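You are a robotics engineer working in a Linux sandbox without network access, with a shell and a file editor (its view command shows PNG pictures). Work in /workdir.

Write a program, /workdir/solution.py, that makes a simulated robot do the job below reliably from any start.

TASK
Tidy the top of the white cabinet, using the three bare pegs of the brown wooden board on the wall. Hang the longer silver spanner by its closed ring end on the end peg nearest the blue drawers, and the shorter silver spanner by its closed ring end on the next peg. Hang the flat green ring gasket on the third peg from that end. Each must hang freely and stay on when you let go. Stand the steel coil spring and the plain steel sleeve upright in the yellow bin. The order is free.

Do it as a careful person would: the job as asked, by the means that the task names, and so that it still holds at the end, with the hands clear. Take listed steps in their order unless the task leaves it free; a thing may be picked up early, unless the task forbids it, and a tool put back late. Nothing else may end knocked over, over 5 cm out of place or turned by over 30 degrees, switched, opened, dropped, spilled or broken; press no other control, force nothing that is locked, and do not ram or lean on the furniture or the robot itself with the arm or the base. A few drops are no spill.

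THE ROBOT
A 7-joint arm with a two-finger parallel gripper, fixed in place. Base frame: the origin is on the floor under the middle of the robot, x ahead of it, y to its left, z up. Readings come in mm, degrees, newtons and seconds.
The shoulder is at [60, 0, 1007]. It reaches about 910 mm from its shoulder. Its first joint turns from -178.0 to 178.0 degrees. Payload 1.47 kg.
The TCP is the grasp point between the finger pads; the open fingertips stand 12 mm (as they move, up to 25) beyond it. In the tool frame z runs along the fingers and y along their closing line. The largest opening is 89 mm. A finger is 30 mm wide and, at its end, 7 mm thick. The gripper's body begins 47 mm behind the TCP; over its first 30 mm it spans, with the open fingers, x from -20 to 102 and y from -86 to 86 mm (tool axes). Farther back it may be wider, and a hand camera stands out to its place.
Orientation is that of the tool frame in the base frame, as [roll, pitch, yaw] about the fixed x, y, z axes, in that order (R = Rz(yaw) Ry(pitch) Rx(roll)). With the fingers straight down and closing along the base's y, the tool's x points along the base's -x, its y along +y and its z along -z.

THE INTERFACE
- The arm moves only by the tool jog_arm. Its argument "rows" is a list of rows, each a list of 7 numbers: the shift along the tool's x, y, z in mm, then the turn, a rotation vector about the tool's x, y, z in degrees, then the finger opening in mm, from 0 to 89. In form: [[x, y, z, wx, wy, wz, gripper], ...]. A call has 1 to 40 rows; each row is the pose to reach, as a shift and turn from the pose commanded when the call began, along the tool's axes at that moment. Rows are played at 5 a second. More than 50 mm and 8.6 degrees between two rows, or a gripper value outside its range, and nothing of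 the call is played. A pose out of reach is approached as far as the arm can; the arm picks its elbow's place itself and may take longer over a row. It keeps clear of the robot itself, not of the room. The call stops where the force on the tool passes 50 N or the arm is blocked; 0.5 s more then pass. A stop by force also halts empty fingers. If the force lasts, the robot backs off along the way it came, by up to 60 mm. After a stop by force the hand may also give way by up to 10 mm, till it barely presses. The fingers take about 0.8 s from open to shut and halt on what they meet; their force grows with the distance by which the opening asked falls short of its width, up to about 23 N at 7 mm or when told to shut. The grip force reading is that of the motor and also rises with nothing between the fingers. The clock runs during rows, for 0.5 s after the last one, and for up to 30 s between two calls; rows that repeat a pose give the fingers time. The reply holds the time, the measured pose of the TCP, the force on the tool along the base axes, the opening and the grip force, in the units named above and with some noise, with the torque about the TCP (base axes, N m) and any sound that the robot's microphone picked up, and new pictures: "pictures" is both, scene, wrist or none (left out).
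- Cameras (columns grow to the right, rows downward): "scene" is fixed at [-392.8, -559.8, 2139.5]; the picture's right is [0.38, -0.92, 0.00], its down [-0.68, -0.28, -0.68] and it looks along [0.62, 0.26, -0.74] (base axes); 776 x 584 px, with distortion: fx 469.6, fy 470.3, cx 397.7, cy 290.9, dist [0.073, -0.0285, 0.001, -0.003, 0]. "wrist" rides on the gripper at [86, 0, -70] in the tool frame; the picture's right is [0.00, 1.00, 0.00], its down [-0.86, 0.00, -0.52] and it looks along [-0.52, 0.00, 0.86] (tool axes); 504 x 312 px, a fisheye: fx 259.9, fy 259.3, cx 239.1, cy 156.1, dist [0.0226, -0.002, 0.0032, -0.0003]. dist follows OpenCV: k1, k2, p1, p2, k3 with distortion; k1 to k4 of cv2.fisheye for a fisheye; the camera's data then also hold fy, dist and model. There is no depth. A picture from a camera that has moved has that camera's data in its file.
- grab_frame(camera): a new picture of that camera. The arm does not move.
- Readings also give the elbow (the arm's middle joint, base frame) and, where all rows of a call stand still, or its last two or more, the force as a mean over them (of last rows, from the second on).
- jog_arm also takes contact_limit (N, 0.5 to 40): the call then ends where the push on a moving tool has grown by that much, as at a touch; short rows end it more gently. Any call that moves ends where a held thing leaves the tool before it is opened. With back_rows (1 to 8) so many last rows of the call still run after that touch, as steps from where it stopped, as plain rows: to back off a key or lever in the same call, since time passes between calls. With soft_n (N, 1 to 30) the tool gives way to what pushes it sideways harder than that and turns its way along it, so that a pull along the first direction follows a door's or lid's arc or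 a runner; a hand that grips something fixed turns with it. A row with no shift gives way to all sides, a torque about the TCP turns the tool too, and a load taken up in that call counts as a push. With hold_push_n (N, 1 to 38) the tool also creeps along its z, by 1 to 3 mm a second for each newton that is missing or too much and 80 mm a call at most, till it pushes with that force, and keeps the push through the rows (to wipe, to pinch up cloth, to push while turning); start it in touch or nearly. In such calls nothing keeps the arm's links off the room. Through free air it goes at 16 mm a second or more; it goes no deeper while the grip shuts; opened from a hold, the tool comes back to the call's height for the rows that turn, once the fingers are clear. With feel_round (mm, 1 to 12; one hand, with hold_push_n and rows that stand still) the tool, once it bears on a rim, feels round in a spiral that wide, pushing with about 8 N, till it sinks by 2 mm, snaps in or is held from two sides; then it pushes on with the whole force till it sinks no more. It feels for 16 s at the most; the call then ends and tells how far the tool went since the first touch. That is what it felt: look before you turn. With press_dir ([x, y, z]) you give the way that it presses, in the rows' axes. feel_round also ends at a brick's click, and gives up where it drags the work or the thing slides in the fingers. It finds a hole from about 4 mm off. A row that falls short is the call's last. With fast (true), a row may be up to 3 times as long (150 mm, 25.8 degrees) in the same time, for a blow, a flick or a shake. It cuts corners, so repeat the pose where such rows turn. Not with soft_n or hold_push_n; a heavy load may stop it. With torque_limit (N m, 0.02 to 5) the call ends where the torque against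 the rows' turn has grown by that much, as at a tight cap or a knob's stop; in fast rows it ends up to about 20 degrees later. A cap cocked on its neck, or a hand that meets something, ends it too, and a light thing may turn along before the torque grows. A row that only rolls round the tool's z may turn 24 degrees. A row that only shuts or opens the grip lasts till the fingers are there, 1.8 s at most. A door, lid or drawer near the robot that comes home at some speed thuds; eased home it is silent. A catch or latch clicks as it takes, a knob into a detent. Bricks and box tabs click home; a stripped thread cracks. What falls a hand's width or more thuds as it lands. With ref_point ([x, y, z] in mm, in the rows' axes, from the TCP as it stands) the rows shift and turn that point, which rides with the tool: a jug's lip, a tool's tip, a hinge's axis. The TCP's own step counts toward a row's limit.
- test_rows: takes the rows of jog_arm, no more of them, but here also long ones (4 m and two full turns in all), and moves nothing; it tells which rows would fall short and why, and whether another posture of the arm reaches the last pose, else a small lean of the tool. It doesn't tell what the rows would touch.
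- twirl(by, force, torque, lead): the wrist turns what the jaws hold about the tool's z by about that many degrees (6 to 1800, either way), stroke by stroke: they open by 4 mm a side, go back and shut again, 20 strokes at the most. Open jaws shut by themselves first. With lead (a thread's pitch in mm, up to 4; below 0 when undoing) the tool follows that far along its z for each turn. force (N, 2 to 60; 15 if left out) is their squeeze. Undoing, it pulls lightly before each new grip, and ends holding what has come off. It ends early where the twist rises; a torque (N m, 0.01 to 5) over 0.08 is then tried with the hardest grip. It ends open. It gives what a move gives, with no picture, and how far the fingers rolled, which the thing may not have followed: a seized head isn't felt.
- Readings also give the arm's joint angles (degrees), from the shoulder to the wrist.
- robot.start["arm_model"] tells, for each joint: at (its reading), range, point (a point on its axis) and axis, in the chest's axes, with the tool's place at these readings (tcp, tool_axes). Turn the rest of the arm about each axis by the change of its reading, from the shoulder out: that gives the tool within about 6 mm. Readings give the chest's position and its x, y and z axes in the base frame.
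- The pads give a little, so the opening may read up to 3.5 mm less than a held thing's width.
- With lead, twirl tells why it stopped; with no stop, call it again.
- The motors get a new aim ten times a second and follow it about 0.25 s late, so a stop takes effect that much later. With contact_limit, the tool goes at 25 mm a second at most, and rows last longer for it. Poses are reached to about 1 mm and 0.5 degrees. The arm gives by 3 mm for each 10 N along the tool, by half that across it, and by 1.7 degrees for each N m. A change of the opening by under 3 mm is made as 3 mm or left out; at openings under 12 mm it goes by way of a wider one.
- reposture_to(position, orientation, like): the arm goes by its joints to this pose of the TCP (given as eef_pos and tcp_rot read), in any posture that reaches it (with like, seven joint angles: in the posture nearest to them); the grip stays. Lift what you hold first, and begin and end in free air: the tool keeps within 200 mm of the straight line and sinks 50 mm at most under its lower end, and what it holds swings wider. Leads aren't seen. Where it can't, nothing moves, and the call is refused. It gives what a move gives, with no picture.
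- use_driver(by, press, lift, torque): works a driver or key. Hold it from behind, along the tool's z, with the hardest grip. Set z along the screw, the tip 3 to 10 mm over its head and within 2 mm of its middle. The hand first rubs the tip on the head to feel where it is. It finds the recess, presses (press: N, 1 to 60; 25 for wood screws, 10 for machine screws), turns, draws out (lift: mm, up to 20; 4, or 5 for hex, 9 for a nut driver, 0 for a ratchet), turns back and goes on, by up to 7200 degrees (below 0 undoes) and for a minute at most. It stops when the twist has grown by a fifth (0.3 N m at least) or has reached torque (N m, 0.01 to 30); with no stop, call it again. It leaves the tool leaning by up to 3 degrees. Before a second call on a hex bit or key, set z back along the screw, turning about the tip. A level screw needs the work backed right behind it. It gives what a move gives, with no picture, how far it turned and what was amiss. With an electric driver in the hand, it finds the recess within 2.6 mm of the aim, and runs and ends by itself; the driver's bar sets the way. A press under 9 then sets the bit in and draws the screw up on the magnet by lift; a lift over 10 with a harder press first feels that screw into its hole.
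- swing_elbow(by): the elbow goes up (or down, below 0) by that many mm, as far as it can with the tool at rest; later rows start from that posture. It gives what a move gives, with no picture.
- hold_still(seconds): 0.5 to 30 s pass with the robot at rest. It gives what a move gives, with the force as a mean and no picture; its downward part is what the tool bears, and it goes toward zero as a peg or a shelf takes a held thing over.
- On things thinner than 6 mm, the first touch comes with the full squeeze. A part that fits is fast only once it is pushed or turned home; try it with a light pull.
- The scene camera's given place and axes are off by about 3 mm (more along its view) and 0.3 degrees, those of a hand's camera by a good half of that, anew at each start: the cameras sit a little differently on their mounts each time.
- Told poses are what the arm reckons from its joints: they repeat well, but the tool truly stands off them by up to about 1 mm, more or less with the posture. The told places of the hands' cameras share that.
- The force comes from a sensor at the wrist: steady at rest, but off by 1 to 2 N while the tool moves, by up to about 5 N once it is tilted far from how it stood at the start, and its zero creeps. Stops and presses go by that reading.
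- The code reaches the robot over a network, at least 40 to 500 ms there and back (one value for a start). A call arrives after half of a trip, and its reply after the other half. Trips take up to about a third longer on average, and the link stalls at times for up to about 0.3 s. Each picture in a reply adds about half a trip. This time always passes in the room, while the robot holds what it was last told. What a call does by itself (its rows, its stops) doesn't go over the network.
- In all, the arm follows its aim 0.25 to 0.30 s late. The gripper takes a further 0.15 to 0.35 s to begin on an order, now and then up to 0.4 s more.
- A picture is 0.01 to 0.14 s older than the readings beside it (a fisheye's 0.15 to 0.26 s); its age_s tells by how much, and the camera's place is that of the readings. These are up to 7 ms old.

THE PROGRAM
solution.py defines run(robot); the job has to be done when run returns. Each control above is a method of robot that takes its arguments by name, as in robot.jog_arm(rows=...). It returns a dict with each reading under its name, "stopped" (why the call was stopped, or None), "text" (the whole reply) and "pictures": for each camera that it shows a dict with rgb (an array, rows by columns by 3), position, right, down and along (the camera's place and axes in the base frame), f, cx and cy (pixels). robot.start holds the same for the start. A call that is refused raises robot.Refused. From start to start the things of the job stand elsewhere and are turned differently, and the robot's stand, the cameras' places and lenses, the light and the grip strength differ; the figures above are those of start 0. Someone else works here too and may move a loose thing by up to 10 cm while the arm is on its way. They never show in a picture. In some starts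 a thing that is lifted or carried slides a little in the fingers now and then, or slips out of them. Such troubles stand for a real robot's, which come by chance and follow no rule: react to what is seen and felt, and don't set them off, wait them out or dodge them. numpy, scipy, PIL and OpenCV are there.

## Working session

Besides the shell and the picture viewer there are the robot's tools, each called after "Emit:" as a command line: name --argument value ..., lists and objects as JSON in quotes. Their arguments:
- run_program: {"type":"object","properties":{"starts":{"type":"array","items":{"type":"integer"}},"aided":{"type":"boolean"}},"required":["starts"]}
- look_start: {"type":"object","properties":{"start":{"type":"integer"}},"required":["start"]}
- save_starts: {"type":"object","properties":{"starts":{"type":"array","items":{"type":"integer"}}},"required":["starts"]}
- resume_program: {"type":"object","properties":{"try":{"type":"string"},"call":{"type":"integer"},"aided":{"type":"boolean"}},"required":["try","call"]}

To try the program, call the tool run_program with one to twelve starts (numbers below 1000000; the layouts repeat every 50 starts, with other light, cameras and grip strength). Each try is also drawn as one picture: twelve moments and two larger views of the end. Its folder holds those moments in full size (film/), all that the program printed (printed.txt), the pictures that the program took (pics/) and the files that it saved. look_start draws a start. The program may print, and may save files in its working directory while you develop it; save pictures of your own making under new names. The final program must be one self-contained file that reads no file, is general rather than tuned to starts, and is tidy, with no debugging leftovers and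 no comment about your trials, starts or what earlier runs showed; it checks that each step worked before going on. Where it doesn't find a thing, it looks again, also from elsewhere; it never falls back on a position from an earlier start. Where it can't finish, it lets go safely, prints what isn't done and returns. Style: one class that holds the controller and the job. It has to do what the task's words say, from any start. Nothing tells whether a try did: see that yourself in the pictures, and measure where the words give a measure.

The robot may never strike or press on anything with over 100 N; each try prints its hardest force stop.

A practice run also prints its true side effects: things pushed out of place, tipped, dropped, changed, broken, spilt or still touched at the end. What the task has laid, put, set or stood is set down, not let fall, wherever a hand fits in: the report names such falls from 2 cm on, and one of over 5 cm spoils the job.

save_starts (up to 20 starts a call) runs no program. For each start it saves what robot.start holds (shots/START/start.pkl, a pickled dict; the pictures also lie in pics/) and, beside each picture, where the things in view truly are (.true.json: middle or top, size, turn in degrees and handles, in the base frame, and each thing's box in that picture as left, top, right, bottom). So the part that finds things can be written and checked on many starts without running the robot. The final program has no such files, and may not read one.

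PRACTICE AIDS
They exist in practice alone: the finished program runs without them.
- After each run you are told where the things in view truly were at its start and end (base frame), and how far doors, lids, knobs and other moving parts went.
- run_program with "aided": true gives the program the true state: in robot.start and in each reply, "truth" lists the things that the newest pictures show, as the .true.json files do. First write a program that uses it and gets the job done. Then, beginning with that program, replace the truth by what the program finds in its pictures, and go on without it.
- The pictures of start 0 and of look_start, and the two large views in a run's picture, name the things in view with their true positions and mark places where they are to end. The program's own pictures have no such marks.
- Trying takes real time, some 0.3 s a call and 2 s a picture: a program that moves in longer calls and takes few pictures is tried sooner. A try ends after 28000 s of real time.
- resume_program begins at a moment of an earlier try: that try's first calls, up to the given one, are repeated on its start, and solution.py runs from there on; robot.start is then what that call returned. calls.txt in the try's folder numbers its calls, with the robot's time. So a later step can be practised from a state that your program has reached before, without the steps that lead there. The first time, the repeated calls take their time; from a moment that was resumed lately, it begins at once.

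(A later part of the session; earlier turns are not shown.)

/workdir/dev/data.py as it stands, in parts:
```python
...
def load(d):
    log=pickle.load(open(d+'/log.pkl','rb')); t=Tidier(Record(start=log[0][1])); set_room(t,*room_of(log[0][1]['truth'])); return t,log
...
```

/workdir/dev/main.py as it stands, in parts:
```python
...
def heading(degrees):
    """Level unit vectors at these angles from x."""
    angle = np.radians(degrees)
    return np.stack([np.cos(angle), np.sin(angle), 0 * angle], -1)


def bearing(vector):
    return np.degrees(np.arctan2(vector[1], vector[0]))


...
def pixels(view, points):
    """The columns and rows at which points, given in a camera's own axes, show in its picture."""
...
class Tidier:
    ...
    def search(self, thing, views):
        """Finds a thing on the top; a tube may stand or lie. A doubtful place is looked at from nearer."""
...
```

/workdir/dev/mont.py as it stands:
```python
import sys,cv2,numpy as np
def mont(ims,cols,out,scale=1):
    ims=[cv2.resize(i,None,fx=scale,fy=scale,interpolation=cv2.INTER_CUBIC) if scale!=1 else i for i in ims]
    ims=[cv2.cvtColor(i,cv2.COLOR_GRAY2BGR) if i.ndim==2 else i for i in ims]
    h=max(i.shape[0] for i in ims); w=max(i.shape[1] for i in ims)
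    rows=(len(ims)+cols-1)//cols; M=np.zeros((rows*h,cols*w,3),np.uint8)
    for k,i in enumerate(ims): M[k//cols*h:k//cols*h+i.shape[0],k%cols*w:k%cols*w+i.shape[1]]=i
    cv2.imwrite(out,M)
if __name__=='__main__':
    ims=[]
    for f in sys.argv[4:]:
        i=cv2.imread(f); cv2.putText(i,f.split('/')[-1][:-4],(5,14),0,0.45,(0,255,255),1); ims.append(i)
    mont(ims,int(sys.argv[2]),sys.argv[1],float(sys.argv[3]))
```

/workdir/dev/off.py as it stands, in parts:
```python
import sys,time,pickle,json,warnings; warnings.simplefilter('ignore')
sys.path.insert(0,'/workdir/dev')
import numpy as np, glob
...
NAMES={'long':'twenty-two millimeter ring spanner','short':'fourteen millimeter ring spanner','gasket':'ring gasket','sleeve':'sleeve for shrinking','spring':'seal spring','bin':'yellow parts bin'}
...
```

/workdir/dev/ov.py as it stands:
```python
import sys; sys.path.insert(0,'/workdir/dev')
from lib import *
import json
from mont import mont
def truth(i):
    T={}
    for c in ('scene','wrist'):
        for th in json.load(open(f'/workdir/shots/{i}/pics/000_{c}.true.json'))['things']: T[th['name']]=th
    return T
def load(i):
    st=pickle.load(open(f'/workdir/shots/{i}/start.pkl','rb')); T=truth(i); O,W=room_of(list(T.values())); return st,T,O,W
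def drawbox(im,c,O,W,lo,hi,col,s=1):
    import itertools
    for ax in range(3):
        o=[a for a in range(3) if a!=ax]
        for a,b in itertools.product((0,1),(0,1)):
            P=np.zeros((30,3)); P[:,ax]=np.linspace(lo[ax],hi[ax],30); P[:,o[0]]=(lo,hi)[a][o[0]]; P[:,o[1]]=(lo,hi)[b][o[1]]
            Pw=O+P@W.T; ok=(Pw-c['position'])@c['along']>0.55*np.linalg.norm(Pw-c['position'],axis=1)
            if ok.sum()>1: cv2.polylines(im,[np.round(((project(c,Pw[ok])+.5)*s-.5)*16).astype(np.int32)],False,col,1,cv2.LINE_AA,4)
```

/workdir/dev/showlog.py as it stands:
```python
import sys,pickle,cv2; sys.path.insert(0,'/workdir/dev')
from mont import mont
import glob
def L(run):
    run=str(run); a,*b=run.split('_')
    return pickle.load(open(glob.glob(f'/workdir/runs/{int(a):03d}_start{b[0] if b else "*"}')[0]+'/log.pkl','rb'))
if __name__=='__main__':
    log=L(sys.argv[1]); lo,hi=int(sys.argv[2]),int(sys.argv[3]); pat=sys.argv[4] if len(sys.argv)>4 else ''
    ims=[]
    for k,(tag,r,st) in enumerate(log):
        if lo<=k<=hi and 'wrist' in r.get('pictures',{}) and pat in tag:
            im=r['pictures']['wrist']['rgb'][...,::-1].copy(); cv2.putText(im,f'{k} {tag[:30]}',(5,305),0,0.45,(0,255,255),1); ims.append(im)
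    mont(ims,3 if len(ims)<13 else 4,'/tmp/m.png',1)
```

View /tmp/m.png

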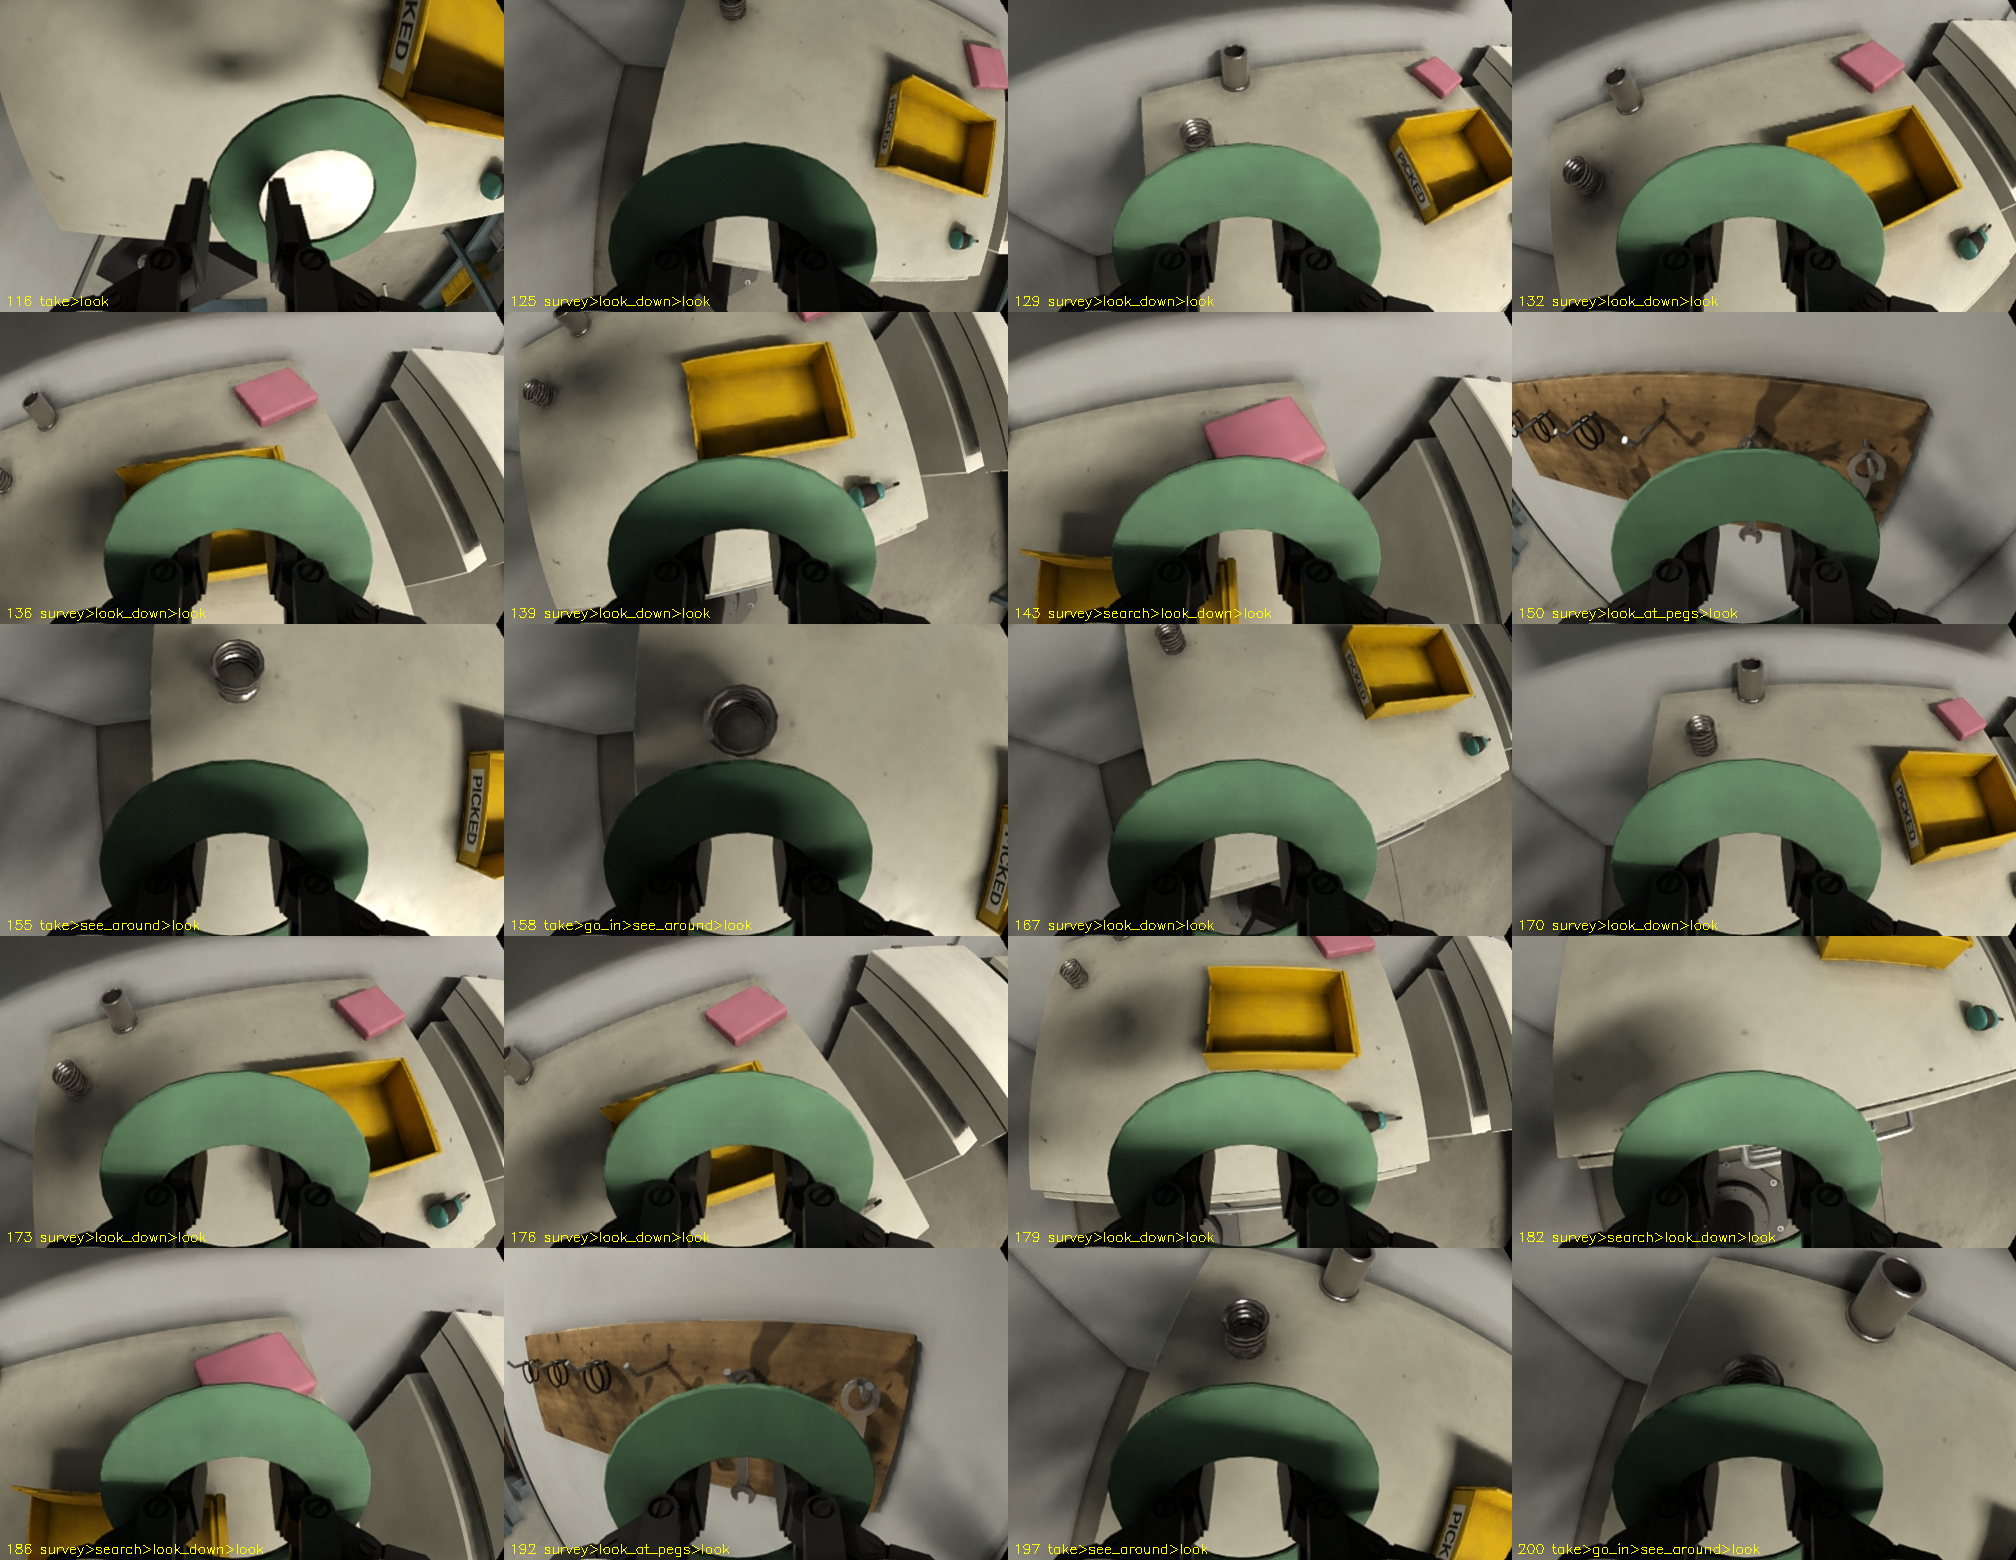

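```bash
cd /workdir; sed -n '/left the fingers/,$p' runs/022_start23/calls.log | grep -E "TRUTH|SAY|PLAN|spring|slide" | cut -c1-200 | head -40; python - <<'E'
import sys; sys.path.insert(0,'dev')
from showlog import L
import cv2, numpy as np
from mont import mont
log=L('22_23')
for k,(tag,r,st) in enumerate(log):
    for x in r.get('truth',[]):
        if x['name']=='seal spring' and k>160 and 'pictures' in r and r['pictures'] and 'look' in tag: print(k,tag,x['centre'],x['tilt'],x['yaw'],x.get('box'),[q for q in x if q not in('centre','tilt','yaw','name')] if k<185 else '')
E
```

```text
SAY Setback: the coil spring left the fingers.
   TRUTH moved spring [140.0, -570.0, 925.0] [90.0, -587.0, 922.0] tilt 90
   locate survey>search spring 5 0.27 [  -50.  -1028.5   900. ] 0 tilt 0/90 err [-2.4  6.6  3. ]
   locate survey>search spring 5 0.40 [  -38.9 -1012.2   921.5] -111 tilt 90/90 err [-0.2 -0.4 -0.5] -1
PLAN coil spring tilt 65 LYING cost 0 merit 22 park
   locate take>see_around>see_again spring 1 0.43 [  -36.4 -1009.3   921.5] -112 tilt 90/90 err [ 2.1  2.6 -0.5] -2
   locate take>go_in>see_around>see_again spring 1 0.45 [  -37.5 -1011.    921.5] -110 tilt 90/90 err [ 1.5  0.7 -0.5] -0
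   locate take>go_in>see_around>see_again spring 1 0.44 [  -35.7 -1011.7   921.5] -114 tilt 90/90 err [ 1.9  0.5 -0.5] -4
   locate park>see_again spring 1 0.37 [-100.4 -960.8  900. ] -40 tilt 0/90 err [-52.8  74.3   3. ]
PLAN coil spring tilt 29  cost 11 merit 28 
   locate take>see_around>see_again spring 1 0.39 [ -99.8 -961.4  900. ] -40 tilt 0/90 err [-52.2  73.8   3. ]
   locate take>go_in>see_around>see_again spring 1 0.39 [-100.4 -960.8  900. ] -40 tilt 0/90 err [-52.8  74.3   3. ]
   locate take>go_in>see_around>see_again spring 1 0.40 [-100.4 -961.   900. ] -40 tilt 0/90 err [-52.8  74.1   3. ]
   slide true [ 0.9 -0.5 -0.2] tilt 180
   slide true [ 0.5 -0.  -0.3] tilt 180
   slide true [ 0.1 -0.   0.2] tilt 180
   locate stand_in_bin>confirm>seen_done spring 1 0.51 [  181.8 -1001.6   904. ] -13 tilt 0/180 err [ 1.  -0.9  0. ]
   locate confirm>seen_done spring 1 0.52 [  181.6 -1001.6   904. ] -13 tilt 0/180 err [ 0.8 -0.9  0. ]
SAY All is done.
161 stand_in_bin>confirm>look [140.0, -570.0, 925.0] 0 -77.0 None ['size', 'foot_top_z']
165 take>see_around>look [140.0, -570.0, 925.0] 0 -77.0 None ['size', 'foot_top_z']
168 take>go_in>see_around>look [140.0, -570.0, 925.0] 0 -77.0 None ['size', 'foot_top_z']
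171 take>go_in>see_around>look [140.0, -570.0, 925.0] 0 -77.0 None ['size', 'foot_top_z']
181 survey>look_down>look [90.0, -587.0, 922.0] 90 -65.0 None ['size', 'foot_top_z']
185 survey>look_down>look [90.0, -587.0, 922.0] 90 -65.0 None 
188 survey>look_down>look [90.0, -587.0, 922.0] 90 -65.0 None 
191 survey>look_down>look [90.0, -587.0, 922.0] 90 -65.0 None 
194 survey>look_down>look [90.0, -587.0, 922.0] 90 -65.0 None 
198 take>see_around>look [90.0, -587.0, 922.0] 90 -65.0 None 
201 take>go_in>see_around>look [90.0, -587.0, 922.0] 90 -65.0 None 
204 take>go_in>see_around>look [90.0, -587.0, 922.0] 90 -65.0 None 
230 take>look [105.0, -498.0, 1024.0] 180 175.0 None 
233 stand_in_bin>set_down>watch>look [207.0, -611.0, 1029.0] 180 -159.0 None 
236 stand_in_bin>set_down>go_in>watch>look [270.0, -714.0, 949.0] 180 -159.0 None 
241 stand_in_bin>confirm>look [276.0, -724.0, 929.0] 180 -159.0 None 
243 confirm>look [276.0, -724.0, 929.0] 180 -159.0 None 
247 confirm>look_at_pegs>look [276.0, -724.0, 929.0] 180 -159.0 None 
250 confirm>look_at_pegs>look [276.0, -724.0, 929.0] 180 -159.0 None 
256 confirm>look_down>look [276.0, -724.0, 929.0] 180 -159.0 None 
```

```bash
cd /workdir; cat > dev/t30.py <<'E'
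import sys; sys.path.insert(0,'/workdir/dev')
from off import *
from showlog import L
from mont import mont
import cv2
def crop(log,k,name='seal spring',S=300):
    tag,r,st=log[k]; pic=r['pictures'].get('wrist')
    x=[x for x in r.get('truth',[]) if x['name']==name]
    if not x or not pic: return None
    x=x[0]; v=Record(**pic)
    ax=np.column_stack([v.right,v.down,v.along]); loc=(np.array(x['centre'])-v.position)@ax
    c,rw=pixels(v,loc); h=v.f*48/np.linalg.norm(loc)
    M=np.array([[S/2/h,0,S/2-c*S/2/h],[0,S/2/h,S/2-rw*S/2/h]])
    im=cv2.warpAffine(pic['rgb'][...,::-1].copy(),M,(S,S),flags=cv2.INTER_CUBIC)
    im=(255*(im/255.)**0.7).astype(np.uint8)
    cv2.putText(im,f"{k} t{x['tilt']} y{x['yaw']:.0f} d{np.linalg.norm(loc):.0f}",(3,14),0,0.45,(0,255,255),1); return im
if __name__=='__main__':
    log=L(sys.argv[1]); ims=[crop(log,int(k),sys.argv[2].replace('_',' ')) for k in sys.argv[3:]]
    mont([i for i in ims if i is not None],5,'/tmp/m.png',1)
E
python dev/t30.py 22_23 seal_spring 161 165 168 171 181 185 188 191 194 198 201 204 230 233 236 241 256
```

```text
(no output)
```

View /tmp/m.png

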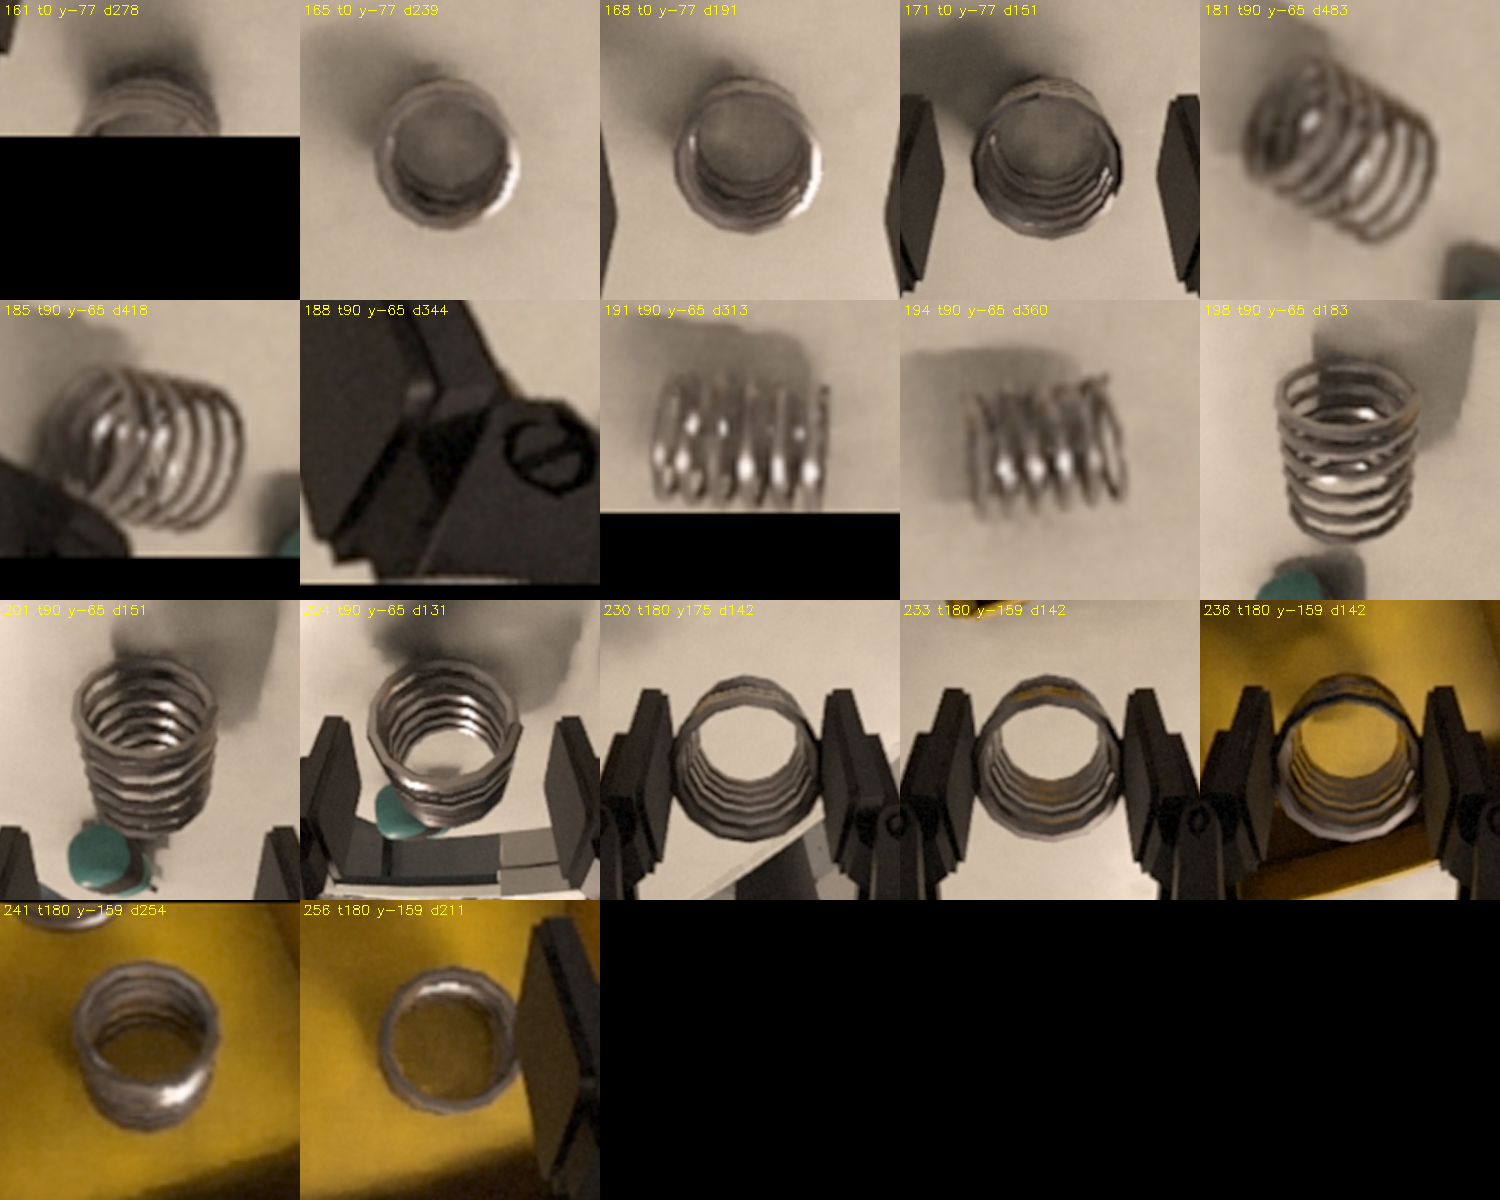

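```bash
cd /workdir; cat > dev/t31.py <<'E'
import sys,glob,pickle,os,re; sys.path.insert(0,'/workdir/dev')
from off import *
np.set_printoptions(precision=0,suppress=True)
for d in sorted(glob.glob('/workdir/runs/0[12]*')):
    if not os.path.exists(d+'/calls.log') or not os.path.exists(d+'/log.pkl'): continue
    txt=open(d+'/calls.log').read()
    if not re.search('(sleeve|spring) left the fingers',txt): continue
    if os.path.getsize(d+'/log.pkl')>4e8: print(d,'too big'); continue
    log=pickle.load(open(d+'/log.pkl','rb'))
    for k in range(2,len(log)):
        st0,st=log[k-1][2],log[k][2]
        if not st0 or not st0['load'] or st['load'] or st0['load'][0] not in('sleeve','coil spring'): continue
        r=log[k][1]
        if r['gripper_width']>38 and not r['stopped']: continue
        if 'grip' in log[k][0] : continue
        key='sleeve' if st0['load'][0]=='sleeve' else 'spring'
        B,A=st['base_at'],st['base_axes']; pos=B+A@r['eef_pos']; prev=B+A@log[k-1][1]['eef_pos']
        for j in range(k+1,min(k+40,len(log))):
            x=[x for x in log[j][1].get('truth',[]) if x['name']==NAMES[key]]
            if x and 'look' in log[j][0] and log[j][1].get('pictures'):
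                x=x[0]; c=B+A@np.array(x['centre']); yaw=x['yaw']+bearing(A[:,0])-90
                dv=(c-pos)[:2]
                print(d[-12:],k,key,log[k][0][-26:],'prev',prev,'loss',pos,'->',c,'tilt',x['tilt'],'along %.0f across %.0f'%(dv@heading(yaw)[:2],dv@heading(yaw+90)[:2]) if 45<x['tilt']<135 else 'd %.0f'%np.linalg.norm(dv)); break
        else: print(d[-12:],k,key,'loss',pos,'not seen')
    del log
E
python dev/t31.py; grep -h "locate.*sleeve.*tilt 94/9" runs/0[12]*/calls.log | head -3
```

```text
/016_start13 231 spring ook_down>face>travel>sweep prev [ -75. -713. 1173.] loss [  -8. -696. 1128.] -> [ 298. -732.  922.] tilt 90 along -92 across 294
s/016_start5 218 spring _bin>set_down>travel>sweep prev [  11. -957. 1071.] loss [   34. -1059.  1069.] -> [  86. -939.  925.] tilt 0 d 131
s/016_start8 229 spring back_out>jog prev [ 205. -938. 1009.] loss [ 142. -926. 1032.] -> [  72. -919.  922.] tilt 90 along 70 across 0
/017_start13 282 spring _bin>set_down>travel>sweep prev [  60. -857. 1050.] loss [   19. -1064.  1059.] -> [   18. -1181.   922.] tilt 90 along -117 across 3
/017_start13 327 sleeve et_down>travel>sweep>sweep prev [  70. -685. 1034.] loss [  57. -837. 1105.] -> [ 295. -705.  924.] tilt 94 along 270 across -32
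/017_start13 437 spring et_down>travel>sweep>sweep prev [  -16. -1179.  1036.] loss [  -21. -1156.  1034.] -> [   16. -1240.   922.] tilt 90 along 74 across 55
s/017_start5 153 sleeve _bin>set_down>travel>sweep prev [  46. -740. 1070.] loss [   8. -980. 1087.] -> [  15. -887.  924.] tilt 94 along 34 across -87
/019_start13 238 spring wn>face>travel>sweep>sweep prev [ -39. -776. 1148.] loss [   6. -710. 1129.] -> [  73. -790.  925.] tilt 0 d 104
/020_start16 245 spring park>set_down>go_in>jog prev [ -75. -762. 1040.] loss [ -75. -762. 1019.] -> [ -79. -754.  922.] tilt 90 along -4 across 7
/020_start16 335 sleeve >travel>get_to>sweep>sweep prev [ 105. -715. 1034.] loss [  20. -714. 1037.] -> [-161. -786.  922.] tilt 89 along 185 across 60
/021_start23 218 spring _in_bin>set_down>go_in>jog prev [  51. -969. 1062.] loss [ 137. -988. 1019.] -> [  149. -1013.   926.] tilt 90 along 9 across -26
/022_start13 212 sleeve t_down>travel>get_to>sweep prev [  53. -639. 1070.] loss [  24. -890. 1065.] -> [  98. -848.  935.] tilt 0 d 86
/022_start26 485 sleeve t_down>travel>get_to>sweep prev [  85. -766. 1068.] loss [   4. -850. 1103.] -> [ 103. -850.  924.] tilt 94 along -98 across -10
/022_start26 533 sleeve park>set_down>go_in>jog prev [ -97. -820. 1036.] loss [ -98. -819. 1020.] -> [  13. -856.  935.] tilt 180 d 117
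   locate survey>search sleeve 7 0.40 [ 110.8 -636.   926. ] -120 tilt 94/94 err [ 1.6  0.9 -0.3] 2
   locate survey>search sleeve 8 0.41 [ 111.1 -636.7  926. ] -121 tilt 94/94 err [ 1.4  0.5 -0.3] 1
   locate survey>search sleeve 9 0.39 [ 110.7 -637.3  926. ] -121 tilt 94/94 err [ 1.  -0.  -0.3] 1
```

```bash
cd /workdir; cat > dev/t32.py <<'E'
import sys,glob,pickle,os,re; sys.path.insert(0,'/workdir/dev')
from off import *
np.set_printoptions(precision=0,suppress=True)
K={'ring gasket':'gasket','longer spanner':'long','shorter spanner':'short'}
for d in sorted(glob.glob('/workdir/runs/0[12]*')):
    if not os.path.exists(d+'/calls.log') or not os.path.exists(d+'/log.pkl'): continue
    txt=open(d+'/calls.log').read()
    if not re.search('(gasket|spanner) left the fingers',txt): continue
    log=pickle.load(open(d+'/log.pkl','rb'))
    for k in range(2,len(log)):
        st0,st=log[k-1][2],log[k][2]
        if st0 and st and st['load'] and not st0['load']: t0=log[k-1][1]['time']
        if not st0 or not st0['load'] or st['load'] or st0['load'][0] not in K: continue
        r=log[k][1]
        if 'grip' in log[k][0] : continue
        key=K[st0['load'][0]]
        B,A=st['base_at'],st['base_axes']; pos=B+A@r['eef_pos']
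        fr=A@Rotation.from_euler('xyz',r['tcp_rot'],degrees=True).as_matrix()
        head=f"{d[-12:]} {k} {key} {log[k][0][:16]} dt {r['time']-t0:.0f} loss {pos} rise {np.degrees(np.arcsin(fr[2,2])):.0f} w {r['gripper_width']}"
        for j in range(k+1,min(k+40,len(log))):
            x=[x for x in log[j][1].get('truth',[]) if x['name']==NAMES[key]]
            if x and 'look' in log[j][0] and log[j][1].get('pictures'):
                x=x[0]; c=B+A@np.array(x['centre']); print(head,'->',c,'tilt',x['tilt']); break
        else: print(head,'not seen')
    del log
E
python dev/t32.py; ls runs | wc -l
```

```text
s/016_start8 95 short park>set_down>jo dt 11 loss [ -13. -686.  930.] rise -90 w 0.0 -> [ -21. -692.  903.] tilt 0
/017_start13 74 short hang>travel>swee dt 10 loss [ -65. -268. 1358.] rise -42 w 0.0 -> [  71. -253.    3.] tilt 180
s/017_start5 111 gasket hang>travel>swee dt 10 loss [-173. -309. 1216.] rise -41 w 0.0 -> [ -56. -257.    1.] tilt 180
s/017_start8 105 short hang>jog dt 21 loss [-130.  -65. 1334.] rise -6 w 0.0 -> [-130.  -28. 1311.] tilt 90
s/017_start8 147 gasket hang>travel>swee dt 6 loss [ -28. -626. 1138.] rise -70 w 5.7 -> [  42. -371.    1.] tilt 0
/020_start19 102 short hang>travel>get_ dt 10 loss [ -91. -714. 1220.] rise -27 w 0.0 -> [ -72. -686.  903.] tilt 0
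/021_start23 119 gasket hang>travel>get_ dt 14 loss [-272. -155. 1412.] rise 8 w 0.0 -> [-316.  -53.    1.] tilt 0
/021_start26 128 gasket hang>travel>get_ dt 8 loss [ -66. -756. 1175.] rise -49 w 0.0 -> [ -28. -745.  901.] tilt 0
/022_start13 109 gasket hang>travel>get_ dt 9 loss [ -55. -752. 1188.] rise -3 w 8.0 -> [ -55. -698.  901.] tilt 180
/022_start24 113 gasket hang>travel>get_ dt 7 loss [ -31. -751. 1090.] rise -64 w 0.0 -> [ 118. -764.  901.] tilt 0
/022_start26 121 gasket hang>travel>get_ dt 15 loss [ -33. -605. 1291.] rise 23 w 0.0 -> [ -78. -740. 1185.] tilt 16
/022_start67 209 gasket back_out>jog dt 51 loss [-216.  -71. 1383.] rise 16 w 0.0 -> [-257.  -42. 1370.] tilt 89
74
```

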